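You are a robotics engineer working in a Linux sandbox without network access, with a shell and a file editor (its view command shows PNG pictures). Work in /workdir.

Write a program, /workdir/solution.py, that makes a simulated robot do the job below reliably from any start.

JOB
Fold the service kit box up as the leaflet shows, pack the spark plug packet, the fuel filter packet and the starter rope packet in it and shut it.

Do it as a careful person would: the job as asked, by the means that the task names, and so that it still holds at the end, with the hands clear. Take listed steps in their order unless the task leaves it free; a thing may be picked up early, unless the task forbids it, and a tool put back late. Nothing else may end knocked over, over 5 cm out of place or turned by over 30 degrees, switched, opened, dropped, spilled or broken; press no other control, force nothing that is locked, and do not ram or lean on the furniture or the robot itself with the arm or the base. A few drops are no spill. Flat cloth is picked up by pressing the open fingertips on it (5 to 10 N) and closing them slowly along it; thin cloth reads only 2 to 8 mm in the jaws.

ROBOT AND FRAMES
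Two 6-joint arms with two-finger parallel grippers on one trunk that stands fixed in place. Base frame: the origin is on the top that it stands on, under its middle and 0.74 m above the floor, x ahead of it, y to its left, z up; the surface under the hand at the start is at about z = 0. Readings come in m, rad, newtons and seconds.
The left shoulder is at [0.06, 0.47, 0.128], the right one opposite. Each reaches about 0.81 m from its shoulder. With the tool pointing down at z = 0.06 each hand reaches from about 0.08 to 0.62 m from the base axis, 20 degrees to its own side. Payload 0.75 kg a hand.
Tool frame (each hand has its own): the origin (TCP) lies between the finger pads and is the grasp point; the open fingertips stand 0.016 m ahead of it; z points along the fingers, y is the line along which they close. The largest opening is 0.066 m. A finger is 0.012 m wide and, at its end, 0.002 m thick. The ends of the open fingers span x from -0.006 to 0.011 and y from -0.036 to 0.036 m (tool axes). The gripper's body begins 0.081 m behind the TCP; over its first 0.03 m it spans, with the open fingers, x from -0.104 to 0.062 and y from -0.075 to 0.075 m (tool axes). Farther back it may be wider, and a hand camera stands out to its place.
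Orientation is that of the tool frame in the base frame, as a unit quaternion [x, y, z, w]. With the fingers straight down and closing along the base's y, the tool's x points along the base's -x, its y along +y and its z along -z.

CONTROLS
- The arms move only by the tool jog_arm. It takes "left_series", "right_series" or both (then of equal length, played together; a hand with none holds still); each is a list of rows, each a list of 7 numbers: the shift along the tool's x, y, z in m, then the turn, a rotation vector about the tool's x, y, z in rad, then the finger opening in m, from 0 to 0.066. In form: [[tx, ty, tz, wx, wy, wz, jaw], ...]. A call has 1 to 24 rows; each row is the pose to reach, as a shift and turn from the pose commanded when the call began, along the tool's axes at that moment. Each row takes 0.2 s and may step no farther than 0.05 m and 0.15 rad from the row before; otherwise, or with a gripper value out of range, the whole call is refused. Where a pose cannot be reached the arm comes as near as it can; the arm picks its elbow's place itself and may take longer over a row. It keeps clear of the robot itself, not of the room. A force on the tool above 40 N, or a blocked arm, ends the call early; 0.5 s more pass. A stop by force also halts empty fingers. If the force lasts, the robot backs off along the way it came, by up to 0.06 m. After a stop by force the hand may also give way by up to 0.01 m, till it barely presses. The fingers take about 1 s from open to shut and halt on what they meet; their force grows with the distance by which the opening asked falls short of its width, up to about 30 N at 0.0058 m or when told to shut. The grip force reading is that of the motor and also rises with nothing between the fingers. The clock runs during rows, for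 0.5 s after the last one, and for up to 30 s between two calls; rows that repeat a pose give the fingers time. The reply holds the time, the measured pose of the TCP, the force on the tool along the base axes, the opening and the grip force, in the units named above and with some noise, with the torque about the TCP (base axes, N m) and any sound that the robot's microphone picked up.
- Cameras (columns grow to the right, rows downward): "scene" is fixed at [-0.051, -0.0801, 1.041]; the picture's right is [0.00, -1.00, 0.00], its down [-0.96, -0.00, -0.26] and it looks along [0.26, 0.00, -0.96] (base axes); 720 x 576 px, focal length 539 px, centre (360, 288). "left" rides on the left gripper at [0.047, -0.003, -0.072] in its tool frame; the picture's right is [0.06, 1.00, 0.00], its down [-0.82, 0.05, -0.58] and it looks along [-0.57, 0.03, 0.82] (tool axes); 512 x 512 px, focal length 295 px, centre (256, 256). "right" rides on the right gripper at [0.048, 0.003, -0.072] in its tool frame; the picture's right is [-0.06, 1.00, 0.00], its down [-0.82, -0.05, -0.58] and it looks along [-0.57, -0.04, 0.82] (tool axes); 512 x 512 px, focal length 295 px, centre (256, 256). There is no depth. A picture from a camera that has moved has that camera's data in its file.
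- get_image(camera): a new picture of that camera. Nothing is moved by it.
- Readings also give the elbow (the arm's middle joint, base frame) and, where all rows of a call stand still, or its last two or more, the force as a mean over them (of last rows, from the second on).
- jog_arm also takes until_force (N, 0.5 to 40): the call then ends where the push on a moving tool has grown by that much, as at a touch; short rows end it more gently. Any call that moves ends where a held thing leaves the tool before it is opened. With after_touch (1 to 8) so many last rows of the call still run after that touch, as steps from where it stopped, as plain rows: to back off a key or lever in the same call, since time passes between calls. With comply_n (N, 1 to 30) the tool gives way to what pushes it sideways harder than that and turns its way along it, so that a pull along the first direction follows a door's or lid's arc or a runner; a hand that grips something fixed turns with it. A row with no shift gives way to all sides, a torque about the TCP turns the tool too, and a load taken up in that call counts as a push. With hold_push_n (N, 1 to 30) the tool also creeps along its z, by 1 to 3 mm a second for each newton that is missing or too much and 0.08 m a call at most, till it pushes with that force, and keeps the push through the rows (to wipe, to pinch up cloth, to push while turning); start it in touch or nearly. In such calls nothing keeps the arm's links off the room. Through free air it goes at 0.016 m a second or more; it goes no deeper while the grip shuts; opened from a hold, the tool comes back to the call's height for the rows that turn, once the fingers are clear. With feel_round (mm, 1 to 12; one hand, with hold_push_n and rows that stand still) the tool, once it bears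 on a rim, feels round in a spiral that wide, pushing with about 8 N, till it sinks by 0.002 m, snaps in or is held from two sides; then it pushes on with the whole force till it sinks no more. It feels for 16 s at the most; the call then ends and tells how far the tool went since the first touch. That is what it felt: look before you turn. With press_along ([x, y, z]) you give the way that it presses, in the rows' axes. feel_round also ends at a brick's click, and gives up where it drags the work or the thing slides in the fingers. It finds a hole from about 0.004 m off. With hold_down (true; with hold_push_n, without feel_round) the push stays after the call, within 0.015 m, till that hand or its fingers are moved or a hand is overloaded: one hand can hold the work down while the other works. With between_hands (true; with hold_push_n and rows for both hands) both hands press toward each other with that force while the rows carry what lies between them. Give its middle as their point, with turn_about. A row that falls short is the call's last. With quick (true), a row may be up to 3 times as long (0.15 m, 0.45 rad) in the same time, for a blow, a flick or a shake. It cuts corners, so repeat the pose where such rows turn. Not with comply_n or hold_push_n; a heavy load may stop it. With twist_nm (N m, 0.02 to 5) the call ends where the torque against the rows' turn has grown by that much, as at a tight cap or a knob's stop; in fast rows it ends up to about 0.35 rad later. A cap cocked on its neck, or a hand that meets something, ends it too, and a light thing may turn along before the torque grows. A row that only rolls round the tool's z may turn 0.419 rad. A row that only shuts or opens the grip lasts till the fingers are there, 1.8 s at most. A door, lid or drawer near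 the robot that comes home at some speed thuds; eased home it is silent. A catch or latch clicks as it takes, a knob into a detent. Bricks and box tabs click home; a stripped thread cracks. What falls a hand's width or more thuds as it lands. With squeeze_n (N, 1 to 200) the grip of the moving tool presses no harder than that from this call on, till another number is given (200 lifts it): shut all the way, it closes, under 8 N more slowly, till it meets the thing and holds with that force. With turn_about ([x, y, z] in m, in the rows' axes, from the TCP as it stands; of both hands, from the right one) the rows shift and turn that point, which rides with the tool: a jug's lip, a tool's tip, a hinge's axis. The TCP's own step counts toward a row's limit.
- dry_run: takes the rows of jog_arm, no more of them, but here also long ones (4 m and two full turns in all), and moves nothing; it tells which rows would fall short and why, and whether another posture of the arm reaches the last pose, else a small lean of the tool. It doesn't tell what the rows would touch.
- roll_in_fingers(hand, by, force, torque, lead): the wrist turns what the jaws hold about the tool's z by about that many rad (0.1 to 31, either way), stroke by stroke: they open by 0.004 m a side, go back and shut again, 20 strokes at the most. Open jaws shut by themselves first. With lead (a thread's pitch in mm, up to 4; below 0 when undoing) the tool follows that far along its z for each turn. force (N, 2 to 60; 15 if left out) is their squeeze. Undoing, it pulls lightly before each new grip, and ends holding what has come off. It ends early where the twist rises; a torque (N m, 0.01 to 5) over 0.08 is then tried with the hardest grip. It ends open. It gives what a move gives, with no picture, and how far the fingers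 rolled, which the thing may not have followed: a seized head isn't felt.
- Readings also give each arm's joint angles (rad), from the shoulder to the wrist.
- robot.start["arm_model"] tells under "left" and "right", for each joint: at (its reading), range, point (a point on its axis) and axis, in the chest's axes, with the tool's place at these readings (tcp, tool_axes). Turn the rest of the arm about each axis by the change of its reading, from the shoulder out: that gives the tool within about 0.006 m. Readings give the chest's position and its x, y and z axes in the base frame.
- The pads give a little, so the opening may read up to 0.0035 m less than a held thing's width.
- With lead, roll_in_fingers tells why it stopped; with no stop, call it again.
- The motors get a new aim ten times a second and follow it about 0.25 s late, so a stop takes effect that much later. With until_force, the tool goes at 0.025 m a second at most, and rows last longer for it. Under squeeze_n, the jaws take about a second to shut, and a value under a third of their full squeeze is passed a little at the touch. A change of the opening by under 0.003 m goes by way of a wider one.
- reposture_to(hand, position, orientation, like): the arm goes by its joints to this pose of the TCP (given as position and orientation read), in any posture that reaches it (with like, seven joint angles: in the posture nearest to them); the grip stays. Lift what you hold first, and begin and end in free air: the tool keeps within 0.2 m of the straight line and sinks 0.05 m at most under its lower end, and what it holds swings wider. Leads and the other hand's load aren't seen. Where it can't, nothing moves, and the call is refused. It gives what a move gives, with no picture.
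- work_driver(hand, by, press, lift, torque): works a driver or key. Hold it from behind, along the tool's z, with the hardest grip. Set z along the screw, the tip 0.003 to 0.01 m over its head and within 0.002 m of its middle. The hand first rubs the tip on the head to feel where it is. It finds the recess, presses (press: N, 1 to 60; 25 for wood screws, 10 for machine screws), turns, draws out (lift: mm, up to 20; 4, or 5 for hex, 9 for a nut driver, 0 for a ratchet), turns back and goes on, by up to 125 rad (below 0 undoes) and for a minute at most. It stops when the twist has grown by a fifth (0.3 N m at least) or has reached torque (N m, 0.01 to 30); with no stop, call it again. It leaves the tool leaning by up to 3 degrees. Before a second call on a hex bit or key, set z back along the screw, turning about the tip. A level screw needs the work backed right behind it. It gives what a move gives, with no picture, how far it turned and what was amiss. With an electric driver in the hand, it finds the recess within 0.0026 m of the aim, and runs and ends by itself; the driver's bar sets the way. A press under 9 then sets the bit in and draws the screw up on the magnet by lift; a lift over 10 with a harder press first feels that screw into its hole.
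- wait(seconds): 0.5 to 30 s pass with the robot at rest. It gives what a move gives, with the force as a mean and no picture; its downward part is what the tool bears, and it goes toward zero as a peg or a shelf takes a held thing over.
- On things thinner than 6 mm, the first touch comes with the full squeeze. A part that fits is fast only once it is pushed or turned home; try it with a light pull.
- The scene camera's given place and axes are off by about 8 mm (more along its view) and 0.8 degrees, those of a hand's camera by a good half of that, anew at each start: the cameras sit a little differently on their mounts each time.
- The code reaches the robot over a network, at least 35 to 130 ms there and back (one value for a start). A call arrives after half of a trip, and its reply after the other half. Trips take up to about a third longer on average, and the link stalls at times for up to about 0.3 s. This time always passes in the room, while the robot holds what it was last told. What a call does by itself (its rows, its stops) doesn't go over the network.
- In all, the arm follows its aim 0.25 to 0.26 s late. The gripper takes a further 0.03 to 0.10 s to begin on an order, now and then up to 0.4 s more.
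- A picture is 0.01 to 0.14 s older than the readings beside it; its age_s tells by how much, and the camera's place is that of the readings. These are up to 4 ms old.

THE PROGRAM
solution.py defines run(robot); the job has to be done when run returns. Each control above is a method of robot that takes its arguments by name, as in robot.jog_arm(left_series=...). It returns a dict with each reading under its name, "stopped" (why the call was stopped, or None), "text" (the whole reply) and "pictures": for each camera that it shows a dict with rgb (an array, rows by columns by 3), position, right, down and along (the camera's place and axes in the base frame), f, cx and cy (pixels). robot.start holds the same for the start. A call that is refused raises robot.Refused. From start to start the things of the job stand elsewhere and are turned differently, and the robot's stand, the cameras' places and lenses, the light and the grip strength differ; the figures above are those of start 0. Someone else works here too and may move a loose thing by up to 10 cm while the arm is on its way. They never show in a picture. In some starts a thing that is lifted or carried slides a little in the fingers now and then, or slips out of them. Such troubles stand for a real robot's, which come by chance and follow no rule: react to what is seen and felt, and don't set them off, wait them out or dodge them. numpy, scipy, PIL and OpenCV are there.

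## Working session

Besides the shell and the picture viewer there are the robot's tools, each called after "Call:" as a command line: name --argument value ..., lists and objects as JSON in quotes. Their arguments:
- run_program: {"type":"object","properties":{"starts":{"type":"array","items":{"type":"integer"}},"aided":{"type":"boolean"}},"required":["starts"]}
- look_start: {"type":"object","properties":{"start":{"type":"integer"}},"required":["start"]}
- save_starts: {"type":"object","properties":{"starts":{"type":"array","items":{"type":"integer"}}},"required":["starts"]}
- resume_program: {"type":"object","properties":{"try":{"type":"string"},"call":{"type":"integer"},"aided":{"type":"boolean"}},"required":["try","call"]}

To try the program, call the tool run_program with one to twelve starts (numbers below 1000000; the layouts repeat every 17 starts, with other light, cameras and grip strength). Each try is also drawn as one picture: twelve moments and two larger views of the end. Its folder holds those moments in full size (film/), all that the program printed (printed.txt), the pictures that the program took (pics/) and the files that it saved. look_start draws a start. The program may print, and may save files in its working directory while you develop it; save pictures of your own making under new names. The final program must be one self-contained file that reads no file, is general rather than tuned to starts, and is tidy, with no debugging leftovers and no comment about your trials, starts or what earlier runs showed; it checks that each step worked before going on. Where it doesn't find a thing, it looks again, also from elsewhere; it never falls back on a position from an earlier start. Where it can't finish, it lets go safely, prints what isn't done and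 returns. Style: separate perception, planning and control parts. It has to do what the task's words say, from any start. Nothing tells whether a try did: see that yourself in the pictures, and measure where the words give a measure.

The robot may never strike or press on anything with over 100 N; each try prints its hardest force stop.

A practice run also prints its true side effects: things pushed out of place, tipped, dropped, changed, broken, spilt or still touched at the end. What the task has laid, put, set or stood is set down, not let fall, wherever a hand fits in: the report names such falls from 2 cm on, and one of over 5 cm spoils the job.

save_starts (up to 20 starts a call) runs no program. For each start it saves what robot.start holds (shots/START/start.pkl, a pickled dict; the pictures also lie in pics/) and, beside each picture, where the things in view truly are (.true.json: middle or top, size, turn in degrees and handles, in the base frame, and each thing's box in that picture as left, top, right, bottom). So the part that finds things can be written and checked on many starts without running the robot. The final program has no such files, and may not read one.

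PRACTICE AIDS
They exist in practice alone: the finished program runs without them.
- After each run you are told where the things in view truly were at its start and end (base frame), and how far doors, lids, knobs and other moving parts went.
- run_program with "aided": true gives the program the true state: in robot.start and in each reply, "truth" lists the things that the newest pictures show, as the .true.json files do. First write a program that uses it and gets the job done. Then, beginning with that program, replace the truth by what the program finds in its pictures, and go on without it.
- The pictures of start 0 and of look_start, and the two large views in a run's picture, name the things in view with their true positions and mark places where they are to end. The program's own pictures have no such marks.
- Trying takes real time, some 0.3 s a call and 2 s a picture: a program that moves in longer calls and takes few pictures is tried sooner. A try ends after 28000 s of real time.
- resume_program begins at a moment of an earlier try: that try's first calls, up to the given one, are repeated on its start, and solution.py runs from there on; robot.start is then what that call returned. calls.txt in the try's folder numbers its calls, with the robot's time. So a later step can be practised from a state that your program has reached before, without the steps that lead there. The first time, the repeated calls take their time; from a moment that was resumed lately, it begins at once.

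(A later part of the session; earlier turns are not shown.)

```bash
cd /workdir && sed -n 360,438p src/10_geometry.py; sed -n 1,182p src/30_strokes.py
```

```text
def inside_outline(outline, points):
    """Which of the points (..., 2) lie in the polygon."""
    a, b = outline, np.roll(outline, -1, 0)
    x, y = points[..., 0, None], points[..., 1, None]
    crossing = a[:, 0] + (y - a[:, 1]) * (b[:, 0] - a[:, 0]) / np.where(b[:, 1] == a[:, 1], 1, b[:, 1] - a[:, 1])
    return (((a[:, 1] > y) != (b[:, 1] > y)) & (x < crossing)).sum(-1) % 2 == 1


def along_segments(segments, spacing):
    """Evenly spread points on line segments, with the direction of the segment at each."""
    points, directions = [], []
    for a, b in segments:
        n = max(1, int(np.linalg.norm(b - a) / spacing))
        points.append(a + np.outer(np.arange(1, n + 1) / (n + 1), b - a))
        directions.append(np.tile(unit(b - a), (n, 1)))
    return np.vstack(points), np.vstack(directions)


def lifted(points, z):
    return np.concatenate([points, np.full(np.shape(points)[:-1] + (1,), z)], -1)


def _face_points(outline, spacing):
    low, high = outline.min(0), outline.max(0)
    counts = np.maximum(np.round((high - low) / spacing), 1).astype(int)
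    grid = np.stack(np.meshgrid(*[(np.arange(n) + 0.5) / n for n in counts]), -1).reshape(-1, 2)
    points = low + grid * (high - low)
    return points[inside_outline(outline, points)]


FACE_POINTS = {name: _face_points(panel.outline, 0.012) for name, panel in PANELS.items()}
RIM_POINTS = {name: np.vstack([panel.outline, along_segments(zip(panel.outline, np.roll(panel.outline, -1, 0)), 0.012)[0]])
              for name, panel in PANELS.items()}


def carton_balls(angles, names=PANELS, table=np.eye(4)):
    """Small balls all over those parts of the named panels that stand above the table."""
    poses = panel_poses(angles)
    points = np.vstack([np.zeros((0, 3))] + [transform(poses[name], lifted(np.vstack([RIM_POINTS[name], FACE_POINTS[name]]), CARD / 2))
                                             for name in names])
    return balls_of(transform(table, points[points[:, 2] > 2 * CARD]), CARD / 2)


def carton_rim(angles):
    poses = panel_poses(angles)
    return np.vstack([transform(poses[name], lifted(RIM_POINTS[name], CARD / 2)) for name in PANELS])


# A crease is a spring up to its elastic range. Beyond, it folds under a steady moment and keeps part of the fold.
CREASE_MOMENT, CREASE_RANGE, CREASE_SET = 1.8, 14.5 * DEG, 0.585      # the moment in N m per m of crease


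def rest_after(fold):
    return max(0.0, CREASE_SET * (fold - CREASE_RANGE))


def crease_moment(name, angle, rest):
    length, farthest = np.ptp(PANELS[name].outline @ HINGE_AXES[name][:2]), CREASE_RANGE + max(rest, 0) / CREASE_SET
    return CREASE_MOMENT * length * np.clip((angle - rest) / (farthest - rest), -1, 1)


# ---- other things --------------------------------------------------------------------

PACKETS = {"starter rope": (0.056, 0.046, 0.018), "fuel filter": (0.046, 0.030, 0.020), "spark plug": (0.075, 0.022, 0.020)}
LEAFLET, LEAFLET_LEAN = (0.420, 0.193, 0.265), 0.153      # a board on a foot; its top leans so far back along its own y

Packet = namedtuple("Packet", "place size doubt")      # the size as it lies, height last; how far off the place may be


def cuboid_corners(size):
    return np.array(list(itertools.product((-0.5, 0.5), (-0.5, 0.5), (0, 1)))) * size


def packet_balls(packet, frame=np.eye(4)):
    length, width, height = packet.size
    grid = itertools.product(*[np.linspace(-1, 1, int(side / 0.01) + 1) * (side / 2 - 0.007) for side in (length, width)])
    return balls_of(transform(frame @ table_pose(*packet.place), lifted(np.array(list(grid)), height - 0.007)), 0.008)


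# ======================================================================================
# Planning: strokes, the tool paths that fold the carton (all in the carton's frame)
# ======================================================================================

Stroke = namedtuple("Stroke", "legs cost")       # legs: {name: waypoints}, in the order of play
Hold = namedtuple("Hold", "pose cost margin")     # how the other hand presses the carton down meanwhile, with shut fingers
# holds: none if the carton need not be held; shapes: the fold angles on the way, last the angles at rest
Step = namedtuple("Step", "kind panel strokes holds shapes touched")

TILTS = ((0, 0), (18, 0.1), (-18, 0.1), (33, 0.25), (-33, 0.25))      # sideways tilt of the tool in degrees, and its cost
FRONT = ("front wall", "wall top", "inner wall")
SIDES = {"left": -1, "right": 1}


def placed(T, waypoints):
    return [Waypoint(T @ point.pose, point.jaw, T[:3, :3] @ point.force) for point in waypoints]


def leaning(inward, lean, roll, tilt):
    """Tool axes that close along inward, lean back from it and tilt to the side; roll says which finger is inside."""
    return tool_axes(rotation(inward * tilt) @ (inward * np.sin(lean) - EZ * np.cos(lean)), roll * inward)


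def tip_drop(axes):
    """How far the lowest corner of a fingertip lies under the middle of its inner edge."""
    return 0.005 * abs(axes[2, 0]) + 0.002 * abs(axes[2, 1])


def front_angles(wall, rolled):
    """Fold angles from those, in degrees, of the front wall and of the two creases above it together."""
    return {"front wall": wall * DEG, **folded("inner wall", rolled * DEG)}


def at_rest(angles, folds):
    return {**angles, **{name: max(angles[name], rest_after(fold)) for name, fold in folds.items()}}


def folding_force(angles, folds, point):
    """The force at point that holds the creases at these folds."""
    levers, moments = [], []
    for name, fold in folds.items():
        T = panel_pose({**angles, **folds}, name)
        levers.append(np.cross(T[:3, :3] @ HINGE_AXES[name], point - transform(T, PANELS[name].hinge)))
        ears = np.interp(fold, [132 * DEG, 150 * DEG], [0, 0.2]) * name.endswith("side")      # they bear on the floor
        moments.append(crease_moment(name, fold, angles[name]) + ears)
    return np.linalg.lstsq(np.array(levers), np.array(moments), rcond=0.25)[0]


def lift_stroke(name, hinge, length, end, lean, roll):
    """Lift a panel off the table by friction: the outer fingertip is pushed against its edge and rises."""
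    out, jaw = PANELS[name].outward, min(0.0055 / np.sin(lean), 0.062)
    axes = leaning(-out, lean, roll, 0)

    def at(radius, angle=0.0, height=0.0, push=0.0, down=0.0):
        spoke = out * np.cos(angle) + EZ * np.sin(angle)
        point = hinge * [1, 1, 0] + radius * spoke + (height + tip_drop(axes)) * EZ
        force = np.cross(HINGE_AXES[name], spoke) * crease_moment(name, angle, 0) / length - push * spoke - down * EZ
        return Waypoint(tool_at(point, axes, fingertip(-roll, jaw)), jaw, force)

    clear, touching, push = length + 0.004, length - 0.002, max(13, 2.0 * crease_moment(name, end, 0) / length)
    return {"hover": [at(length + 0.012, height=0.035)._replace(jaw=JAW_OPEN)],
            "reach": [at(length + 0.008, height=0.006), at(clear), at(clear, down=4), at(clear, push=4, down=3),
                      at(touching, push=5, down=4), at(touching, push=push, down=3)],
            "work": [at(touching, angle, push=push) for angle in np.r_[np.array([1, 2.5, 4, 6]) * DEG, np.arange(8 * DEG, end, 2.5 * DEG)]],
            "leave": [at(length + 0.012, 0.8 * end), at(length + 0.012, 0.8 * end, 0.03)]}


def behind(angles, folds, name, edge, depth, lean):
    """Where a leaning fingertip is that bears on a panel's outer face, that deep below the point edge."""
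    overhang = max(0.0, np.pi / 2 - lean - sum(folds.values()))
    point = edge - depth * (PANELS[name].outward * np.cos(overhang) + EZ * np.sin(overhang))
    point = transform(panel_pose({**angles, **folds}, name), point)
    return np.r_[point[:2], max(point[2], 0.003)]


def fold_stroke(angles, name, edge, schedule, lean, roll, tilt):
    """Fold a lifted panel through the schedule of folds, with the outer finger behind the point edge."""
    out, narrow = PANELS[name].outward, 0.03
    axes = leaning(-out, lean, roll, tilt)

    def tip(folds):
        # near the wall top and drifting away from it, the finger bends the lower of its creases
        depths = (0.011, 0.029, 0.024) if name == "inner wall" else (0.011,) * 3
        return behind(angles, folds, name, edge, np.interp(sum(folds.values()) / DEG, (60, 112, 185), depths), lean)

    def at(point, jaw, force=NO_FORCE):
        return Waypoint(tool_at(point + (tip_drop(axes) - 0.001) * EZ, axes, fingertip(-roll, jaw)), jaw, force)

    first, last = tip({part: angles[part] for part in schedule[0]}), tip(schedule[-1])
    fold = [at(tip(folds), np.interp(sum(folds.values()), [50 * DEG, 100 * DEG], [JAW_OPEN, narrow]),
               folding_force(angles, folds, tip(folds))) for folds in schedule]
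    sums = np.array([sum(folds.values()) for folds in schedule])
    back = [at(tip(schedule[k]), narrow) for k in range(len(sums))[::-2] if 0.56 * sums[-1] < sums[k] <= sums[k:].min()]
    clear = np.r_[first[:2], max(last[2] + 0.03, 0.075)]
    return {"hover": [at(first + 0.02 * out + 0.045 * EZ, JAW_OPEN)],
            "reach": [at(first + 0.016 * out + 0.004 * EZ, JAW_OPEN), at(first + 0.004 * out, JAW_OPEN)],
            "work": fold,
            "back": back,
            "leave": [at(clear, max(narrow, 0.04)), at(clear + 0.01 * out + 0.02 * EZ, JAW_OPEN)]}


def ear_stroke(angles, name, roll, tilt):
    """Pinch an ear from above, turn it about its crease well past square, and let it spring back."""
    ear, side = PANELS[name], PANELS[name].parent
    up = PANELS[side].outward
    grasp = ear.hinge * [0, 1, 1] + up * (HALF_WIDTH + 0.028) + 0.046 * ear.outward

    def at(side_angle, ear_angle, jaw, back=0.0):
        T = panel_pose({**angles, side: side_angle, name: ear_angle}, name)
        axes = tool_axes(rotation(EZ * tilt) @ -up, roll * EZ)
        return Waypoint(T @ tool_at(grasp + back * up, axes), jaw)

    start, stand, square, end = angles[name], angles[side], 90 * DEG, (172 if angles["inner wall"] > 60 * DEG else 165) * DEG
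    return {"hover": [at(stand, start, JAW_OPEN, 0.05)],
            "reach": [at(stand, start, 0.04)],
            "work": [at(np.interp(k, [0, 4], [stand, square]), e, 0.0) for k, e in enumerate(np.linspace(start, end, 14))],
            "back": [at(square, e, 0.0) for e in np.linspace(end, 95 * DEG, 6)[1:]],
            "leave": [at(square, 90 * DEG, 0.025), at(square, 90 * DEG, 0.025, 0.05)]}


def raise_stroke(angles, wing, end, first_slant, roll):
    """Pinch a wing and swing the lid and the back wall up by it. The wing may pivot between the pads;
    the slant is that of the tool towards the flap."""
    grasp = np.array([PANELS[wing].outward[0] * (WING_HINGE + 0.027), 0.167, CARD / 2])

    def at(wall, slant, jaw, back=0.0):
        lid = panel_pose({**angles, "back wall": wall}, "lid")
        axes = tool_axes(-EZ * np.cos(slant) - EY * np.sin(slant), roll * EX)
        point = transform(crease_turn(wing, angles[wing]), grasp)
        return Waypoint(lid @ pose(point - back * axes[:, 2], axes), jaw)

    start, rest, last_slant = angles["back wall"], rest_after(end) + 6 * DEG, 43 * DEG
    walls = np.linspace(start, end, 13)
    slants = np.minimum(first_slant + walls - start, last_slant)
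    freed = np.interp(rest, walls, slants)
    return {"hover": [at(start, first_slant, JAW_OPEN, 0.06)],
            "reach": [at(start, first_slant, 0.03, 0.03), at(start, first_slant, 0.03)],
            "work": [at(wall, slant, 0.0) for wall, slant in zip(walls, slants)],
            "back": [at(wall, slant, 0.0) for wall, slant in zip(walls[::-1], slants[::-1]) if wall > rest] + [at(rest, freed, 0.0)],
            "leave": [at(rest, freed, 0.02), at(rest, freed, 0.02, 0.06)]}


def flap_stroke(angles, x, lead, roll, tilt):
    """Pinch the raised lid's flap from its free edge and turn it just past square; only a light crease keeps the lid shut.
    The tool comes in turned by lead, and its closing does that much of the fold."""
    def at(fold, jaw, back=0.0):
        axes = tool_axes(rotation(EZ * tilt) @ -EY, roll * EZ)
        return Waypoint(panel_pose({**angles, "flap": fold}, "flap") @ withdrawn(tool_at([x, FLAP_HINGE + 0.011, CARD / 2], axes), back), jaw)

    start, end = angles["flap"] + lead, 102 * DEG
    freed = rest_after(end) + 15 * DEG
    return {"hover": [at(start, JAW_OPEN, 0.06)],
            "reach": [at(start, JAW_OPEN, 0.03), at(start, JAW_OPEN)],
            "work": [at(fold, 0.0) for fold in np.linspace(start, end, 10)],
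            "back": [at(fold, 0.0) for fold in np.linspace(end, freed, 5)[1:]],
            "leave": [at(freed, 0.05), at(freed, 0.05, 0.06)]}


def roll_stroke(angles, x, roll, tilt):
    """Roll the inner wall over with the inner fingertip while the outer one backs the front wall, and pinch it home."""
    def at(wall, rolled, lean, forward=0, down=0, away=0.0):
        T = panel_pose({**angles, **front_angles(wall, rolled)}, "inner wall")
        point = transform(T, [x, np.interp(rolled, (110, 155), (-0.1476, -0.155)), -away])
        jaw = max(point[1] + HALF_DEPTH + CARD / 2, 0.04 * (rolled < 110), 0.008) / np.cos(lean * DEG)
        return Waypoint(tool_at(point, leaning(EY, lean * DEG, roll, tilt), fingertip(roll, jaw)), jaw - 0.002, np.array([0, forward, -down]))

    wall, rolled = angles["front wall"] / DEG, (angles["wall top"] + angles["inner wall"]) / DEG
    rising = [at(wall + t * (88 - wall), rolled + t * (max(rolled, 92) - rolled), 32, 4 * t, 5 * t) for t in np.linspace(0, 1, 7)]
    near, tabs_down = at(wall, rolled, 32, away=0.008), at(89, 160, 0)
    # the tabs catch on the floor, and get past it only when the pinched wall is drawn upwards
    return {"hover": [Waypoint(pose([0, -0.02, 0.035]) @ near.pose, JAW_OPEN)],
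            "reach": [near],
            "work": rising + [at(*state) for state in ((88, 110, 22, 5, 8), (88, 125, 13, 4, 9), (88, 140, 6, 3, 8), (89, 155, 0, 2, 6))],
            "tuck": [Waypoint(tabs_down.pose, 0.0, np.array([0, -0.4, 1]) * pull) for pull in (0, 3, 6, 9, 12, 12, 15, 15, 15)],
            "leave": [Waypoint(at(90, 180, 0).pose, jaw) for jaw in (0.0, 0.03)] + [Waypoint(raised(tabs_down.pose, 0.065), 0.03)]}


def latch_stroke(x, roll, tilt):
    """Press on top of the rolled front wall till its tabs sink into the slots."""
    axes = leaning(EY, 0, roll, tilt)
    T = tool_at([x, -0.057, RIM + 0.001 + tip_drop(axes)], axes)
    return {"hover": [Waypoint(raised(T, 0.06), JAW_OPEN)],
```

```bash
cd /workdir && cat src/40_planner.py
```

```text
# ======================================================================================
# Planning: who does a stroke from where, and how the arms and the carton get there
# ======================================================================================


class Room:
    """What stands on the table besides the carton."""

    # upright cylinders (x, y, radius, height): the camera mast, and each arm's column and foot plate
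    MAST = [(0, 0, 0.048, 0.04), (-0.005, 0, 0.033, 1.0)]
    BASES = [(0.06, y, r, h) for y in (-0.47, 0.47) for r, h in ((0.075, 0.17), (0.115, 0.025))]

    def __init__(self):
        self.leaflet, self.trinkets, self.packets = None, [], {}

    def clearance(self, balls, bases=True):
        """Least gap between each group of balls (..., n, 4) and all that must stay untouched."""
        x, y, z, radius = np.moveaxis(balls, -1, 0)
        gaps = np.ones(x.shape)
        for cx, cy, r, height in self.MAST + self.BASES * bases + [(*place, 0.025, 0.025) for place in self.trinkets]:
            gaps = np.minimum(gaps, np.maximum(np.hypot(x - cx, y - cy) - r, z - height))
        for packet in self.packets.values():
            beyond = np.abs(transform(inverse(table_pose(*packet.place)), balls[..., :3])) - np.array(packet.size) * [0.5, 0.5, 1]
            gaps = np.minimum(gaps, beyond.max(-1))
        if self.leaflet is None:
            return (gaps - radius).min(-1)
        (width, depth, height), local = LEAFLET, transform(inverse(table_pose(*self.leaflet)), balls[..., :3])
        face = np.maximum((z * LEAFLET_LEAN - (local[..., 1] + depth / 2) * height) / np.hypot(LEAFLET_LEAN, height),
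                          np.maximum(z - height, local[..., 1] - depth / 2))
        end = np.abs(local[..., 0]) - width / 2
        gaps = np.minimum(gaps, np.where((face > 0) & (end > 0), np.hypot(face, end), np.maximum(face, end)))
        return (gaps - radius).min(-1)


Keys = namedtuple("Keys", "poses jaws forces stages")


def key_poses(legs, last):
    """A few waypoints that stand for a whole stroke, each with the number of the carton's shape at that moment."""
    keys = []
    for name, leg in legs.items():
        if name == "back":      # retraces the work
            continue
        stages = np.linspace(*{"work": (0, last - 1), "hover": (0, 0), "reach": (0, 0)}.get(name, (last, last)), len(leg))
        for point, stage in zip(leg, stages):
            move = point.pose - keys[-1][0] if keys else np.ones((4, 4))
            if (point is leg[-1] or np.linalg.norm(move[:3, 3]) > 0.028 or np.abs(move[:3, :3]).max() > 0.45
                    or np.linalg.norm(point.force - keys[-1][2]) > 7):
                keys.append((*point, round(stage)))
    return Keys(*(np.array(column) for column in zip(*keys)))


def as_commanded(balls, forces):
    """A working gripper's balls (keys, n, 4), and the same about as they lie towards the holding one in the
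    commanded poses, which is where the robot checks them."""
    shift = forces * [0.0018, 0.0018, 0.0008] + 0.025 * EZ
    return np.concatenate([balls, balls + lifted(shift, 0.0)[:, None]]).reshape(-1, 4)


def gap_between_arms(hand, joints, jaws, forces, holder):
    """Least gap between a working arm and the holding arm with the joint angles holder, as they are and as commanded."""
    other = OTHER[hand]
    gaps = [gap_between(arm_balls(hand, joints, jaws), arm_balls(other, holder, 0.0)).min() + 0.005]
    for q, jaw, force in zip(joints, jaws, forces):
        gaps.append(gap_between(arm_balls(hand, q + joint_yield(hand, q, force), jaw),
                                arm_balls(other, holder + joint_yield(other, holder, bracing(force)), 0.0)))
    return min(gaps) - 0.005


Stance = namedtuple("Stance", "score hand stroke hold posture")
HOVER = 0.04


class Choices:
    """A step's strokes and holds, rated as far as that does not depend on where the carton lies.
    Ratings are 1 with all the wanted margins and 0 where something touches or a joint is at its limit."""

    def __init__(self, step, failures=()):
        """failures are the hands and postures with which the step has been tried in vain."""
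        self.step, self.failures = step, failures
        shapes = [carton_balls(shape) for shape in step.shapes]
        card = np.vstack(shapes[:-1])
        card = card[np.unique(np.round(card[:, :3] / 0.006), axis=0, return_index=True)[1]]
        bystanders = carton_balls(step.shapes[0], set(PANELS) - step.touched)
        self.keys = [key_poses(stroke.legs, len(shapes) - 1) for stroke in step.strokes]
        swept = [gripper_balls(keys.poses, keys.jaws) for keys in self.keys]
        self.stroke_costs = np.array([stroke.cost for stroke in step.strokes])
        self.stroke_ratings = np.array([min(self.off_table(path).min(), gap_between(path[:, ABOVE_TIPS], bystanders).min() + 0.004,
                                            *(gap_between(balls[ABOVE_FINGERS], shapes[stage]) for balls, stage in zip(path, keys.stages)))
                                        for path, keys in zip(swept, self.keys)]) / 0.008
        if not step.holds:
            return
        holds, costs, margins = (np.array(column) for column in zip(*step.holds))
        balls = gripper_balls(holds, np.zeros(len(holds)))
        ratings = np.minimum(self.off_table(balls), gap_between(balls[:, ABOVE_TIPS], card) - margins) / 0.008
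        keep = ratings >= min(0.3, ratings.max())
        self.holds, self.hold_costs, self.hold_ratings = holds[keep], costs[keep], ratings[keep]
        self.pair_ratings = np.array([np.minimum(gap_between(balls[keep], as_commanded(path, keys.forces)) / 0.02,
                                                 self._steadiness(keys)) for path, keys in zip(swept, self.keys)])

    def _steadiness(self, keys):
        """Rating of each hold by the moment with which the stroke would spin the carton about it."""
        levers = (keys.poses @ np.r_[TIP, 1])[:, None, :3] - (self.holds @ np.r_[TIP, 1])[:, :3]
        return (0.95 - np.abs(np.cross(levers, keys.forces[:, None])[..., 2]).max(0)) / 0.55

    def posture(self, hand, number, cartons):
        """The joint angles halfway through a stroke."""
        poses = self.keys[number].poses
        return solve_joints(hand, cartons @ poses[len(poses) // 2])

    def costs(self, hand, cartons):
        """By carton pose and stroke; what is like a failure costs more."""
        costs = np.tile(self.stroke_costs, (len(cartons), 1))
        for failed in (posture for who, posture in self.failures if who == hand):
            away = np.stack([self.posture(hand, k, cartons) - failed for k in range(len(self.keys))], 1)
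            costs += 0.2 * np.exp(-away ** 2 @ [3, 5, 5, 1, 1, 0.05])
        return costs

    @staticmethod
    def off_table(balls):
        return (balls[..., ABOVE_FINGERS, 2] - balls[..., ABOVE_FINGERS, 3]).min(-1) - CARD


class Planner:
    PARKED = {hand: tool_at([0.25, 0.47 * s, 0.19], tool_axes(-EZ, EY)) for hand, s in (("left", 1), ("right", -1))}
    GRID = np.arange(0.06, 0.421, 0.02), np.arange(-0.32, 0.141, 0.02), np.arange(-180, 180, 10) * DEG
    JOINT_STEP = np.array([0.07, 0.07, 0.08, 0.11, 0.11, 0.13])
    VIEWS = [pointing_down(bearing, lean, roll) for lean, bearings in ((0, (0, 30, 60)), (20, range(0, 360, 60)), (36, range(0, 360, 45)),
                                                                       (50, range(0, 360, 30))) for bearing in bearings for roll in range(4)]

    def __init__(self, room, estimator):
        self.room, self.estimator = room, estimator
        self.places = np.stack(np.meshgrid(*self.GRID, indexing="ij"), -1).reshape(-1, 3)

    def reach(self, hand, poses, jaws, forces=None):
        """Rating of each path of tool poses (..., n, 4, 4) by joint limits, by the forces to exert and by the room."""
        q = solve_joints(hand, poses)
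        ratings = joint_margin(q - self.estimator.offsets(hand)).min(-1) / 0.2
        if q.shape[-2] > 1:
            ratings[np.abs(np.diff(q, axis=-2)).max((-1, -2)) > 2.5] = -1
        # with the elbow nearly straight or nearly shut, the joints' friction reads as so much force that little is left to work with
        ratings = np.minimum(ratings, np.interp(q[..., 2] - ELBOW_SET, np.array([10, 55, 125, 155]) * DEG, [0, 1, 1, 0]).min(-1))
        good = ratings > 0
        if good.any() and forces is not None and forces.any():
            ratings[good] = np.minimum(ratings[good], (40 - push_reading(hand, q[good], forces[good]).max(-1)) / 10)
        if good.any():
            balls = arm_balls(hand, q[good], np.broadcast_to(jaws, q.shape[:-1])[good])
            ratings[good] = np.minimum(ratings[good], self.room.clearance(balls).min(-1) / 0.02)
        return np.minimum(ratings, 1)

    def _scores(self, choices, cartons, hand):
        """Scores by carton pose, stroke and hold, with this hand doing the stroke."""
        strokes = np.stack([self.reach(hand, cartons[:, None] @ keys.poses, keys.jaws, keys.forces @ np.swapaxes(cartons[:, :3, :3], 1, 2))
                            if rating > 0 else -np.ones(len(cartons)) for keys, rating in zip(choices.keys, choices.stroke_ratings)], 1)
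        strokes = np.minimum(strokes, choices.stroke_ratings)
        if not choices.step.holds:
            return (strokes - choices.costs(hand, cartons))[..., None]
        holds, useful = -np.ones((len(cartons), len(choices.holds))), strokes.max(1) > 0
        holds[useful] = self.reach(OTHER[hand], (cartons[useful, None] @ choices.holds)[:, :, None], 0.0)
        ratings = np.minimum(np.minimum(strokes[:, :, None], choices.pair_ratings), np.minimum(holds, choices.hold_ratings)[:, None])
        return ratings - choices.costs(hand, cartons)[..., None] - choices.hold_costs

    def survey(self, choices, places):
        """The best score of a step at each of these places of the carton, before the arms are checked against each other."""
        if not len(places):
            return np.zeros(0)
        parts = np.array_split(table_pose(*places.T), 1 + len(places) // 25)
        return np.concatenate([np.max([self._scores(choices, part, hand).max((1, 2)) for hand in HANDS], 0) for part in parts])

    def stance(self, choices, carton, held=None):
        """The best hand, stroke and hold for a step; held is the hand and hold already in place, which is liked."""
        best, card = Stance(-1, None, None, None, None), carton_balls(choices.step.shapes[0], table=carton)
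        for hand in HANDS:
            scores = self._scores(choices, carton[None], hand)[0]
            if choices.step.holds and held and held[0] == OTHER[hand]:
                scores[:, np.abs(choices.holds - held[1]).max((1, 2)) < 1e-6] += 0.1
            for index in np.argsort(-scores, axis=None)[:200]:
                i, j = np.unravel_index(index, scores.shape)
                if scores[i, j] <= max(best.score, 0):
                    break
                (poses, jaws, forces, _), hold = choices.keys[i], choices.holds[j] if choices.step.holds else None
                holder = solve_joints(OTHER[hand], self.PARKED[OTHER[hand]] if hold is None else carton @ hold)
                gap = gap_between_arms(hand, solve_joints(hand, carton @ poses), jaws, forces @ carton[:3, :3].T, holder)
                score = min(scores[i, j], gap / 0.02)
                if score > max(best.score, 0) and self._way_in(hand, carton @ poses[0], np.vstack([arm_balls(OTHER[hand], holder, 0.0), card])):
                    best = Stance(score, hand, choices.step.strokes[i], hold, choices.posture(hand, i, carton))
        return best

    def _way_in(self, hand, T, obstacles):
        ends = solve_joints(hand, np.array([self.PARKED[hand], T]))
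        return self.transit(hand, *ends, [JAW_OPEN], obstacles, patience=0) is not None

    # ---- sliding the carton ----

    def carton_clearance(self, angles, places):
        """Gap between the carton and the room at each place; flat card may lie under an arm's foot plate."""
        rim = carton_rim(angles)
        rim = rim[np.unique(np.round(rim / [0.03, 0.03, 1]), axis=0, return_index=True)[1]]
        standing, gaps = rim[:, 2] > 2 * CARD, []
        for part in np.array_split(table_pose(*places.T), 1 + len(places) // 1000):
            balls = balls_of(rim @ np.swapaxes(part[:, :3, :3], 1, 2) + part[:, None, :3, 3], 0.006)
            gap = self.room.clearance(balls, bases=False)
            gaps.append(np.minimum(gap, self.room.clearance(balls[:, standing])) if standing.any() else gap)
        return np.concatenate(gaps)

    @staticmethod
    def effort(move):
        return np.linalg.norm(move * [1, 1, 0.2], axis=-1)

    def slides(self, angles, start):
        """Cost of sliding the carton from start to each of self.places, their clearances, and each one's predecessor."""
        shape, gaps = tuple(len(axis) for axis in self.GRID), self.carton_clearance(angles, self.places)
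        toll = 1 + np.clip((0.03 - gaps) / 0.015, 0, None) ** 2 + 300 * (gaps < -0.008)
        index, spacing = np.arange(len(gaps)).reshape(shape), np.array([axis[1] - axis[0] for axis in self.GRID])
        padded, links = np.pad(np.pad(index, [(0, 0), (0, 0), (1, 1)], "wrap"), [(1, 1), (1, 1), (0, 0)], constant_values=-1), []
        for move in itertools.product((-1, 0, 1), repeat=3):
            neighbour = padded[tuple(slice(1 + d, 1 + d + n) for d, n in zip(move, shape))]
            a, b = index[neighbour >= 0], neighbour[neighbour >= 0]
            links.append((self.effort(spacing * move) * (toll[a] + toll[b]) / 2, a, b))
        away = self.effort(self.moves(start, self.places))
        near = np.argsort(away)[:10]
        links.append(((away[near] + 1e-4) * toll[near], np.full(len(near), len(gaps)), near))
        costs, a, b = (np.concatenate(part) for part in zip(*links))
        costs, before = csgraph.dijkstra(csr_matrix((costs, (a, b)), (len(gaps) + 1,) * 2), indices=len(gaps), return_predecessors=True)
        return costs[:-1], gaps, before[:-1]

    @staticmethod
    def moves(start, places):
        moves = places - start
        moves[..., 2] = wrap(moves[..., 2])
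        return moves

    def route(self, angles, start, goal):
        """Places in small steps along which the carton slides from start to the place numbered goal."""
        before, chain = self.slides(angles, start)[2], [goal]
        while before[chain[-1]] < len(before):
            chain.append(before[chain[-1]])
        chain = np.vstack([start, self.places[chain[::-1]]])
        chain[:, 2] = np.unwrap(chain[:, 2])
        gaps, route, i = self.carton_clearance(angles, chain), [chain[:1]], 0
        while i < len(chain) - 1:
            for j in range(len(chain) - 1, i, -1):
                line = np.linspace(chain[i], chain[j], 2 + int(self.effort(chain[j] - chain[i]) / 0.012))[1:]
                if j == i + 1 or self.carton_clearance(angles, line).min() > min(gaps[i:j + 1].min() - 0.002, 0.025):
                    break
            route.append(line)
            i = j
        return np.vstack(route)

    def best_place(self, angles, start, groups, shunned, enough):
        """The place from which the most of the coming work can be done. groups yields the tasks in the order in which
        they are due, each task a list of Choices; gives the place's number, or None if none allows a task of the first group."""
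        costs, gaps, _ = self.slides(angles, start)
        usable = (gaps > 0.008) & (costs < 8)
        for place in shunned:
            usable &= self.effort(self.moves(place, self.places)) > 0.035
        candidates = np.flatnonzero(usable)
        draw = np.random.default_rng(len(shunned)).random(len(candidates))
        candidates = candidates[np.argsort(draw * (0.5 + costs[candidates]))[:420]]
        values = -0.9 * np.sqrt(costs[candidates]) + np.minimum(gaps[candidates], 0.04) * 10
        running, first = np.ones(len(candidates), bool), None
        for group in groups:
            places, done = self.places[candidates[running]], []
            for task in group:
                scores = np.ones(len(places))
                for choices in task:
                    alive = scores > enough
                    scores[alive] = np.minimum(scores[alive], self.survey(choices, places[alive]))
                done.append(scores > enough)
                values[running] += np.where(done[-1], 0.7 * scores if first else 2 * np.minimum(scores, 0.9), 0)
            if not first:
                first, values[~np.any(done, 0)] = group, -np.inf
            running[running] = np.all(done, 0)
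            if not running.any():
                break
            running &= values >= np.sort(values)[-60:][0]
        for k in np.argsort(-values)[:12]:
            if np.isfinite(values[k]) and any(self.stance(task[0], table_pose(*self.places[candidates[k]])).score > enough for task in first):
                return candidates[k]
        return None

    def slide_grip(self, angles, route):
        """The hand and handle that take the carton farthest along the route, and the number of its places that they cover."""
        cartons, card, best = table_pose(*route.T), carton_balls(angles), (0, None, None, 0)
        for handle in handles(angles):
            poses = np.array([handle.hover.pose, handle.grip.pose])
            if gap_between(gripper_balls(poses, [handle.grip.jaw] * 2)[:, ABOVE_FINGERS], card).min() < 0.005:
                continue
            for hand in HANDS:
                ratings = np.minimum.accumulate(self.reach(hand, cartons[:, None] @ poses, handle.hover.jaw))
                jumps = np.abs(np.diff(solve_joints(hand, cartons @ poses[1]), axis=0)).max(1) > 1
                count = int(((ratings > 0.2) & (np.r_[0, np.cumsum(jumps)] == 0)).sum())
                value = (count - 1) * (1 + ratings[count - 1] - handle.cost)
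                if count > 1 and value > best[0]:
                    best = value, hand, handle, count
        return best[1:]

    # ---- carrying packets ----

    def _grasp_ratings(self, hand, places, poses, jaws, obstacles):
        """Ratings by pose of the packet and by grasp."""
        tools = places[:, None] @ poses
        ratings = self.reach(hand, np.stack([withdrawn(tools, 0.07), tools, raised(tools, 0.07)], -3), jaws[:, None])
        for k in np.flatnonzero(ratings.max(1) > 0):
            good, near = ratings[k] > 0, obstacles[np.linalg.norm(obstacles[:, :3] - places[k, :3, 3], axis=1) < 0.25]
            balls = gripper_balls(np.stack([tools[k, good], raised(tools[k, good], 0.03)]), np.tile(jaws[good], (2, 1)))
            gaps = np.minimum(gap_between(balls, near).min(0) + 0.004, Choices.off_table(balls[0]))
            ratings[k, good] = np.minimum(ratings[k, good], gaps / 0.01)
        return ratings

    def carry(self, packet, goals, costs, obstacles):
        """The hand, grasp, width and goal with which to carry a packet to one of the goals, or else to a spot from which
        another grasp can; None if there is no way."""
        poses, widths, extra = grasps(packet.size)

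        def rated(places, opening):
            ratings = np.array([self._grasp_ratings(hand, places, poses, np.minimum(widths + opening, JAW_OPEN), obstacles) for hand in HANDS])
            return np.where(ratings > 0.15, ratings - extra, -9)

        def free(places):
            balls = np.array([packet_balls(packet._replace(place=np.zeros(3)), T) for T in places])
            return np.minimum(self.room.clearance(balls), gap_between(balls, obstacles))

        taking = rated(table_pose(*packet.place)[None], 0.02)
        setting = rated(goals, 0.008) - costs[:, None] - 9 * (free(goals) < 0.002)[:, None]
        scores = np.minimum(taking, setting)
        if scores.max() < -1:
            goals = table_pose(*np.array(list(itertools.product(np.arange(0.14, 0.5, 0.08), np.arange(-0.3, 0.4, 0.08), np.arange(8) * np.pi / 4))).T)
            goals = goals[free(goals) > 0.04]
            there = rated(goals, 0.02)
            scores = np.minimum(np.minimum(taking, there), np.minimum(there, setting.max(1, keepdims=True)).max((0, 2))[:, None])
        hand, goal, grasp = np.unravel_index(scores.argmax(), scores.shape)
        return (HANDS[hand], poses[grasp], widths[grasp], goals[goal]) if scores.max() > -1 else None

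    # ---- free moves ----

    def viewpoints(self, hand, point, distance, obstacles):
        """Tool poses that point at point from that far, and what it costs to take them."""
        poses = np.array([pose(point - distance * axes[:, 2], axes) for axes in self.VIEWS])
        gaps = gap_between(arm_balls(hand, solve_joints(hand, poses), JAW_OPEN), obstacles)
        ratings = np.minimum(self.reach(hand, poses[:, None], JAW_OPEN), gaps / 0.03)
        return poses[ratings > 0.45], (2 - ratings + poses[:, 2, 2])[ratings > 0.45]

    def transit(self, hand, start, goal, jaws, obstacles, load=0.0, patience=200):
        """Joint rows from start to goal that keep clear of the room, the table and the obstacles (balls); None if there are none.
        load is the radius of what the hand carries."""
        def above(q, height):
            T = raised(forward(hand, q), height)
            T[:2, 3] += 0.3 * height * unit(SHOULDER[hand][:2] - T[:2, 3])
            up = solve_joints(hand, T)
            up[5] = q[5] + wrap(up[5] - q[5])
            return np.clip(up, JOINT_LOW + 0.1, JOINT_HIGH - 0.1) if height else q

        def rated(corners):
            rows = np.vstack([np.linspace(a, b, 2 + int(np.max(np.abs(b - a) / self.JOINT_STEP)))[1:]
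                              for a, b in zip(corners, corners[1:]) if b is not a])
            balls = arm_balls(hand, np.vstack([start, (np.vstack([start, rows[:-1]]) + rows) / 2, rows]), max(jaws))
            gaps = (balls[..., 2] - balls[..., 3]).min(1)
            balls[:, 2:4, 3] += load
            gaps = np.minimum(gaps, np.minimum(self.room.clearance(balls), gap_between(balls, obstacles)))
            blocked = gaps.min() < min(0.006, gaps[0] - 0.002, gaps[-1] - 0.002)
            return np.inf if blocked else len(rows) + 30 * (np.clip(1 - gaps / 0.028, 0, 1) ** 2).sum(), rows

        heights = (0, 0.05, 0.11, 0.2)
        tries = [rated([start, above(start, a), above(goal, b), goal]) for a, b in itertools.product(heights, heights) if abs(a - b) < 0.12]
        draw, parked = np.random.default_rng(0), solve_joints(hand, self.PARKED[hand])
        while len(tries) < patience and (min(cost for cost, _ in tries) == np.inf or 13 < len(tries) < 40):
            ends = [above(q, draw.choice(heights[:3])) for q in (start, goal)]
            via = draw.dirichlet([1, 1, 1]) @ [*ends, parked] + draw.normal(0, 0.2, 6)
            tries.append(rated([start, ends[0], above(via, 0.01 + 0.2 * draw.random()), ends[1], goal]))
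        cost, rows = min(tries, key=lambda found: found[0])
        return rows if cost < np.inf else None
```

```bash
cd /workdir && cat src/50_servo.py; sed -n 1,250p src/60_job.py
```

```text
# ======================================================================================
# Control: the arms
# ======================================================================================


class Trouble(Exception):
    """A step did not work."""


class NoWay(Trouble):
    """A free move was not made, for want of room."""


class Moved(Trouble):
    """The carton is not where the step was planned for."""


class Stuck(Exception):
    """Trying again is of no use."""


class Arm:
    """One arm's latest readings, its last command, and a learnt model of how it trails commands."""

    def __init__(self, hand):
        self.hand = hand
        self.command, self.jaw_command = None, JAW_OPEN
        self.exact = False              # whether the command is known, not guessed
        self.heading = np.zeros(6)
        self.aim = None                 # the last waypoint that was asked for
        # per joint: lag by friction (rad) and sag per unit of gravity torque (rad per N m)
        self.trail = np.array([[2.4, 0], [17.5, -3.6], [7, -1.9], [2, -20], [3, -16], [4, 0]]) / 1000
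        self.trail_spread = np.array([np.diag([a, b]) ** 2.0 for a, b in
                                      np.array([[1, 0], [3, 0.5], [2, 0.5], [1, 8], [1, 6], [1.5, 0]]) / 1000])

    def read(self, reply):
        self.read_pose = pose(reply[self.hand + "_position"],
                              Rotation.from_quat(reply[self.hand + "_orientation"]).as_matrix())
        self.read_joints = np.delete(reply[self.hand + "_joint angles"], 2)
        self.jaw = reply[self.hand + "_grip_width"]
        self.force = np.array(reply[self.hand + "_contact_force"])

    def lead(self, joints, heading):
        """How far the command must lie beyond joints for the arm to get there."""
        return self.trail[:, 0] * heading + self.trail[:, 1] * gravity_torque(self.hand, joints)

    def learn(self, moving):
        """Refine the trailing model, or else the guess at the command, from where the joints that were moving have come to rest."""
        lag = solve_joints(self.hand, self.command) - self.read_joints
        if not self.exact:
            self.command = forward(self.hand, self.read_joints + np.where(moving, self.lead(self.read_joints, self.heading), lag))
            return
        for j, terms in enumerate(np.column_stack([self.heading, gravity_torque(self.hand, self.read_joints)])):
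            if moving[j]:
                gain = self.trail_spread[j] @ terms / (terms @ self.trail_spread[j] @ terms + 0.002 ** 2)
                self.trail[j] += gain * np.clip(lag[j] - terms @ self.trail[j], -0.006, 0.006)
                self.trail_spread[j] -= np.outer(gain, terms @ self.trail_spread[j])


class Servo:
    """Moves the true tool poses along given paths, allowing for joint offsets, friction and sag."""

    ROWS = 24
    SAFE_READING = 34       # N; the robot stops at 40

    def __init__(self, robot, estimator):
        self.robot, self.estimator = robot, estimator
        self.arms = {hand: Arm(hand) for hand in HANDS}
        self.clicks = 0
        self.carrying = False       # otherwise it is no harm when card slides out of the fingers
        self._read(robot.start)
        for hand in HANDS:
            self.guess_command(hand)

    def _read(self, reply):
        self.reply = reply
        self.clicks += str(reply.get("heard")).count("click")
        for arm in self.arms.values():
            arm.read(reply)

    def guess_command(self, hand):
        """The command of an arm that was told to stay where it was, and has since sagged until friction held it."""
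        arm = self.arms[hand]
        sag = arm.lead(arm.read_joints, 0)
        lead = np.sign(sag) * np.maximum(np.abs(sag) - arm.trail[:, 0], 0)
        arm.command, arm.exact = forward(hand, arm.read_joints + lead), False

    def joints(self, hand):
        return solve_joints(hand, self.tool(hand))

    def tool(self, hand):
        arm = self.arms[hand]
        return self.estimator.corrected(hand, arm.read_joints, arm.read_pose)

    def view(self, camera, picture=None):
        picture = picture or self.robot.get_image(camera=camera)["pictures"][camera]
        if camera == "scene":
            return View(camera, picture)
        arm = self.arms[camera]
        return View(camera, picture, arm.read_joints, arm.read_pose)

    def wait(self, seconds):
        self._read(self.robot.wait(seconds=seconds))

    def synchronise(self, hand):
        """Rows count from the commanded pose, which a stop leaves unknown; naming a pose outright, in free air, mends that."""
        arm = self.arms[hand]
        if arm.exact:
            return
        self.guess_command(hand)
        T = raised(arm.command, 0.004)
        try:
            self._read(self.robot.reposture_to(hand=hand, position=T[:3, 3].tolist(), like=np.insert(arm.read_joints, 2, 0).tolist(),
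                                               orientation=Rotation.from_matrix(T[:3, :3]).as_quat().tolist()))
            arm.command, arm.exact = T, True
        except self.robot.Refused:
            pass

    def _targets(self, hand, path, onward):
        """Commanded poses, jaw openings and joint headings that make the arm pass through path."""
        arm, offsets, rows = self.arms[hand], self.estimator.offsets(hand), []
        before = anchor = solve_joints(hand, arm.aim.pose) - offsets if onward else arm.read_joints
        heading = arm.heading
        for joints, jaw, force in path:
            yielding, joints = joint_yield(hand, joints, force), joints - offsets
            change = joints - anchor
            moving = np.abs(change) > 0.0012
            heading, anchor = np.where(moving, np.sign(change), heading), np.where(moving, joints, anchor)
            if np.abs(joints - before).max() < 1e-5:
                heading = np.where(np.abs(yielding) > 0.002, np.sign(yielding), heading)
            if force.any():
                shares = np.linspace(1, 0.3, 15)
                readings = np.linalg.norm(np.outer(shares, force) + friction_force(hand, joints, heading), axis=1)
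                yielding = yielding * shares[np.argmin(np.maximum(readings, self.SAFE_READING))]
            rows.append((forward(hand, joints + arm.lead(joints, heading) + yielding), jaw, heading, np.abs(change) > 0.004))
            before = joints
        return rows

    def _play(self, targets, options):
        """Send the targets, cut into rows of allowed length, in as few calls as may be."""
        commands, rows = {hand: self.arms[hand].command for hand in targets}, []
        for k in range(max(map(len, targets.values()))):
            due = {hand: path[min(k, len(path) - 1)] for hand, path in targets.items()}
            steps = np.array([pose_step(commands[hand], due[hand][0]) for hand in due])
            parts = int((np.linalg.norm(steps.reshape(-1, 2, 3), axis=2) / [0.048, 0.145]).max()) + 1
            rows += [{hand: (blend(commands[hand], target[0], (i + 1) / parts), *target[1:3]) for hand, target in due.items()}
                     for i in range(parts)]
            commands = {hand: target[0] for hand, target in due.items()}
        while rows:
            batch, rows = rows[:self.ROWS], rows[self.ROWS:]
            self._read(self.robot.jog_arm(**options, **{
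                hand + "_series": [[*pose_step(self.arms[hand].command, row[hand][0]).tolist(), float(np.clip(row[hand][1], 0, JAW_OPEN))] for row in batch]
                for hand in targets}))
            for hand, row in batch[-1].items():
                self.arms[hand].command, self.arms[hand].jaw_command, self.arms[hand].heading = row
            stop = self.reply["stopped"] or next((key for key in self.reply if "out of reach" in key), None)
            if stop:
                for hand in targets:
                    self.guess_command(hand)
                if "left the tool" not in stop or self.carrying:
                    raise Trouble("the arm %s" % re.split(r" \(the|;", stop)[0])
                rows = batch[min(int(re.search(r"row (\d+)", stop).group(1)), len(batch)) - 1:] + rows

    def follow(self, paths, free=False, onward=False, **options):
        """Play {hand: [(true joint angles, jaw, force to exert), ...]}, one entry a row; free says that nothing is touched."""
        targets = {hand: self._targets(hand, path, onward) for hand, path in paths.items()}
        for hand, path in paths.items():
            self.arms[hand].aim = Waypoint(forward(hand, path[-1][0]), *path[-1][1:])
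        self._play(targets, options)
        if free:
            for hand, rows in targets.items():
                self.arms[hand].learn(rows[-1][3])

    def straight(self, hand, waypoints, step=0.02, turn=0.1, start=None):
        """Rows along straight tool moves through waypoints."""
        last, path = start or Waypoint(self.tool(hand), self.arms[hand].jaw_command), []
        for point in waypoints:
            point = Waypoint(*point)
            point = point._replace(jaw=last.jaw if point.jaw is None else point.jaw)
            move = pose_step(last.pose, point.pose)
            n = max(1, int(np.ceil(max(np.linalg.norm(move[:3]) / step, np.linalg.norm(move[3:]) / turn,
                                       abs(point.jaw - last.jaw) / 0.012, np.linalg.norm(point.force - last.force) / 6))))
            path += [(solve_joints(hand, blend(last.pose, point.pose, t)), last.jaw + t * (point.jaw - last.jaw),
                      last.force + t * (point.force - last.force)) for t in np.arange(1, n + 1) / n]
            last = point
        return path

    def move(self, hand, waypoints, step=0.02, turn=0.1, free=False, onward=False, braced=False, **options):
        """onward goes on from the last waypoint, not from where the tool is; braced has the other hand, which is
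        pressing down, push against this one's sideways forces."""
        paths = {hand: self.straight(hand, waypoints, step, turn, self.arms[hand].aim if onward else None)}
        if braced:
            T, jaw, _ = self.arms[OTHER[hand]].aim
            paths[OTHER[hand]] = [(solve_joints(OTHER[hand], T), jaw, bracing(force)) for _, _, force in paths[hand]]
        self.follow(paths, free, onward, **options)

    def grip(self, hand, jaw, **options):
        arm = self.arms[hand]
        self._play({hand: [(arm.command, jaw, arm.heading)] * 2}, options)


# ======================================================================================
# Control: moving about and looking
# ======================================================================================


class Mover:
    """Moves the hands about the room."""

    def __init__(self, robot):
        self.estimator, self.room = Estimator(), Room()
        self.servo, self.planner = Servo(robot, self.estimator), Planner(self.room, self.estimator)
        self.held = None            # the hand that presses the carton down, and its pose on the carton
        self.packed = {}            # the packets in the carton, placed in its frame

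    @property
    def carton(self):
        return self.estimator.carton

    @property
    def place(self):
        return table_place(self.carton)

    @property
    def angles(self):
        return self.estimator.angles

    def holding(self, hand):
        return bool(self.held) and self.held[0] == hand

    def obstacles(self, arms=()):
        """Balls for the carton, what is in it, and these arms."""
        return np.vstack([carton_balls(self.angles, table=self.carton)] + [packet_balls(packet, self.carton) for packet in self.packed.values()]
                         + [arm_balls(hand, self.servo.joints(hand), self.servo.arms[hand].jaw) for hand in arms])

    def go(self, hand, point, load=0.0, may_park=True):
        """Take a hand through free air to a waypoint; the other hand makes room if it has to."""
        def way():
            return self.planner.transit(hand, self.servo.joints(hand), goal, (self.servo.arms[hand].jaw, point.jaw), self.obstacles([other]), load)

        goal, other = solve_joints(hand, point.pose), OTHER[hand]
        self.servo.synchronise(hand)
        may_park = may_park and not self.holding(other)
        if may_park and gap_between(arm_balls(hand, goal, JAW_OPEN), arm_balls(other, self.servo.joints(other), JAW_OPEN)) < 0.04:
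            self.park(other)
        rows = way()
        if rows is None and may_park:
            self.park(other)
            rows = way()
        if rows is None:
            raise NoWay("the %s hand has no free way" % hand)
        self.servo.follow({hand: [(q, point.jaw, NO_FORCE) for q in rows]}, free=not load)

    def park(self, hand):
        if self.holding(hand):
            self.let_go()
        if np.abs(self.servo.tool(hand) - Planner.PARKED[hand]).max() > 0.08:
            self.go(hand, Waypoint(Planner.PARKED[hand], JAW_OPEN), may_park=False)

    def play(self, hand, waypoints, step=0.01, **options):
        """Follow waypoints given in the carton's frame."""
        braced = self.holding(OTHER[hand]) and options.get("onward", False)
        self.servo.move(hand, placed(self.carton, waypoints), step, 0.14, braced=braced, **options)

    def let_go(self):
        if self.held:
            hand, self.held = self.held[0], None
            here = self.servo.tool(hand)
            self.servo.move(hand, [(here, None), (raised(here, 0.004), None), (withdrawn(raised(here, 0.004), HOVER), None)], 0.012)

    def back_off(self, hand):
        """Ease the fingers open and draw them out of whatever they are at."""
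        self.servo.carrying, jaw = False, min(self.servo.arms[hand].jaw + 0.014, JAW_OPEN)
        for distance, height in ((0.0, 0.0), (0.03, 0.005), (0.0, 0.045)):
            with contextlib.suppress(Trouble):
                self.servo.move(hand, [(withdrawn(raised(self.servo.tool(hand), height), distance), jaw)], 0.01, squeeze_n=200)


class Observer(Mover):
    """Keeps the estimates of the carton and the other things true to the pictures."""

    SURVEY = [(0.16, 0.34), (0.16, 0.08), (0.42, 0.46), (0.42, 0.16), (0.62, 0.2), (0.32, -0.1), (0.62, 0.45), (0.2, -0.3), (0.1, 0.12)]

    def __init__(self, robot):
        super().__init__(robot)
        self.views = {camera: self.servo.view(camera, picture) for camera, picture in robot.start["pictures"].items()}
        self.calibrated = False
        self.unknown = {}           # the panels whose folds are yet to be measured, and their ranges

    def see(self, camera):
        self.views[camera] = self.servo.view(camera)
        return self.views[camera]

    def look(self, camera):
        """Refine the carton's estimate by a new picture; tells whether the picture bears it out."""
        fit = self.estimator.fit_carton(self.see(camera), self.unknown)
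        if fit.good:
            self.estimator.accept(fit)
        self.note_packets(self.views[camera])
        return fit.good

    def look_at(self, point, distance, tried, hands=HANDS, panels=()):
        """Point a free hand's camera at point, otherwise than from the poses tried, and so that the folds of these panels
        show well; gives that hand."""
        options = []
        for hand, stretch in itertools.product(hands, (1, 1.5)):
            if self.holding(hand):
                continue
            poses, costs = self.planner.viewpoints(hand, point, distance * stretch, self.obstacles(self.held[:1] if self.held else ()))
            costs = costs + stretch + 0.25 * np.abs(solve_joints(hand, poses) - self.servo.joints(hand)).max(-1)
            for before in tried:
                costs += 2.5 * np.exp(-((poses - before) ** 2).sum((1, 2)) / 1.5)
            options += [(costs[k] - sum(np.log(self.estimator.sensitivity(self.views[hand], poses[k], name) + 100) for name in panels)
                         / max(len(panels), 1), hand, poses[k]) for k in np.argsort(costs)[:30]]
        for _, hand, T in sorted(options, key=lambda option: option[0])[:4]:
            with contextlib.suppress(NoWay):
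                self.go(hand, Waypoint(T, JAW_OPEN))
                tried.append(T)
                return hand
        if not self.held:
            raise Trouble("no hand can look there")
        self.let_go()
        return self.look_at(point, distance, tried, hands, panels)

    # ---- the carton ----

    def find_carton(self, spread=(0.13, 0.13, 50 * DEG)):
        """Seek the carton round about its last place, first from afar."""
        place, tried = self.place, []
        for attempt in range(6):
            camera = self.look_at(np.r_[place[:2], 0], 0.2, tried) if attempt else "scene"
            if self.look(camera):
                return
            fit = seek_carton(self.estimator, self.views[camera], place - spread, place + spread)
            if fit.good and fit.matched > 80:
                self.estimator.accept(fit)
                return
        raise Trouble("the carton is nowhere to be seen")

    def measure(self):
        """Find the unknown folds, which may lie anywhere in their ranges, by looking at them from several sides."""
        tried, sightings = [], []
        for attempt in range(7):
            middles = [transform(panel_pose(self.angles, name), lifted(PANELS[name].outline.mean(0), 0.0)) for name in self.unknown]
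            view = self.see(self.look_at(transform(self.carton, np.mean(middles, 0)), 0.14, tried, panels=self.unknown))
            rough = self.estimator.fit_carton(view, self.unknown)
            if rough.matched < 35 or rough.share < 0.35:
                self.estimator.loosen(0.008, 0.06)
                if attempt % 2:
                    with contextlib.suppress(Trouble):
                        self.find_carton()
                continue
            sightings.append((view, self.estimator.carton_eye(view, rough.state)))
            folds, clear = scan_folds(sightings, self.angles, self.unknown)
            self.estimator.expect_folds(folds, 0.06)
            if "inner wall" in folds and is_rolled(folds):
                self.estimator.expect_folds(ROLLED, 0.015)
            if len(sightings) >= (2 if clear else 4) and self.estimator.confirm([view for view, _ in sightings], self.unknown):
                self.unknown = {}
                return
        raise Trouble("the pictures do not show how the %s stands" % list(self.unknown)[0])

    # ---- the other things ----

    def note_packets(self, view):
        """Take over from a picture the packets that it shows better than before, or elsewhere; gives what it shows."""
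        found = find_packets(view, self.estimator.eye(view)) if self.calibrated and not self.servo.carrying else {}
        for name, packet in found.items():
            known = self.packet(name)
            if known is None or packet.doubt < ROUGH and (packet.doubt < known.doubt + 0.001
                                                          or np.linalg.norm((packet.place - known.place)[:2]) > 0.02 + 3 * packet.doubt):
                self.put_on_record(name, packet)
        return found

    def packet(self, name):
        """A packet as placed in the base frame, or None."""
        if name in self.packed:
            return self.packed[name]._replace(place=table_place(self.carton @ table_pose(*self.packed[name].place)))
        return self.room.packets.get(name)

    def put_on_record(self, name, packet):
        self.forget(name)
        local = table_place(inverse(self.carton) @ table_pose(*packet.place))
        if abs(local[0]) < HALF_WIDTH and abs(local[1]) < HALF_DEPTH and self.angles["inner wall"] > 60 * DEG:
            self.packed[name] = packet._replace(place=local)
        else:
            self.room.packets[name] = packet

    def forget(self, name):
        self.packed.pop(name, None)
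        self.room.packets.pop(name, None)

    def sight_packet(self, name):
        """Look at a packet from nearby, seeking it all over the table if need be."""
        spots, tried = [np.array(spot) for spot in self.SURVEY], []
        self.note_packets(self.see("scene"))
        for _ in range(len(spots) + 8):
            known = self.packet(name)
            if known is None and not spots:
                break
            with contextlib.suppress(Trouble):
                hand = self.look_at(np.r_[known.place[:2] if known else spots.pop(0), 0.01], 0.12 if known else 0.2, tried if known else [])
                seen = self.note_packets(self.see(hand)).get(name)
                if seen and seen.doubt < 0.008:
                    self.put_on_record(name, seen)
                    return
                if seen:
                    self.put_on_record(name, seen)
                elif known and len(tried) % 2 == 0:
                    self.forget(name)
                    spots.insert(0, known.place[:2])
        raise Trouble("the %s packet is nowhere to be seen" % name)

    # ---- at the start ----

    def get_bearings(self):
        """Find everything, and learn from the flat blank how the arms and cameras are out of true."""
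        views = list(self.views.values())
        for hand in HANDS:
            self.servo.synchronise(hand)
            self.servo.move(hand, [(Planner.PARKED[hand], JAW_OPEN)], 0.035, free=True)
        views.append(self.see("scene"))
        self.room.leaflet = find_leaflet(self.estimator, views)
        self.estimator.place_carton((0.22, -0.08, 0), 0.02, 0.1)
        self.find_carton((0.24, 0.34, np.pi))
        for hand in HANDS:
            views += self._calibrate(hand)
        self.calibrated = True
        self.room.leaflet = find_leaflet(self.estimator, views)
        for spot in self.SURVEY[:4]:
            with contextlib.suppress(Trouble):
                views.append(self.see(self.look_at(np.r_[spot, 0], 0.2, [])))
        trinkets = []
        for view in views[3:]:
            self.note_packets(view)
            trinkets += find_trinkets(view, self.estimator.eye(view))
        for name in PACKETS:
            if self.packet(name) is None:
                self.sight_packet(name)
        for place in trinkets[::-1]:
            if all(np.linalg.norm(place - other) > gap for other, gap in
                   [(self.packet("spark plug").place[:2], 0.06)] + [(other, 0.025) for other in self.room.trinkets]):
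                self.room.trinkets.append(place)

    def _calibrate(self, hand):
        views, tried, mounted = [], [], False
        spots = [transform(self.carton, [x, y, 0]) for x, y in ((-0.07, 0), (0.07, 0), (0, -0.08), (0, 0.13))]
        spots = sorted(spots, key=lambda spot: np.linalg.norm(spot - SHOULDER[hand]))
        for attempt in range(8):
            with contextlib.suppress(Trouble):
                view = self.see(self.look_at(spots[attempt % 2], (0.17, 0.12)[len(views) > 1], tried, [hand]))
```

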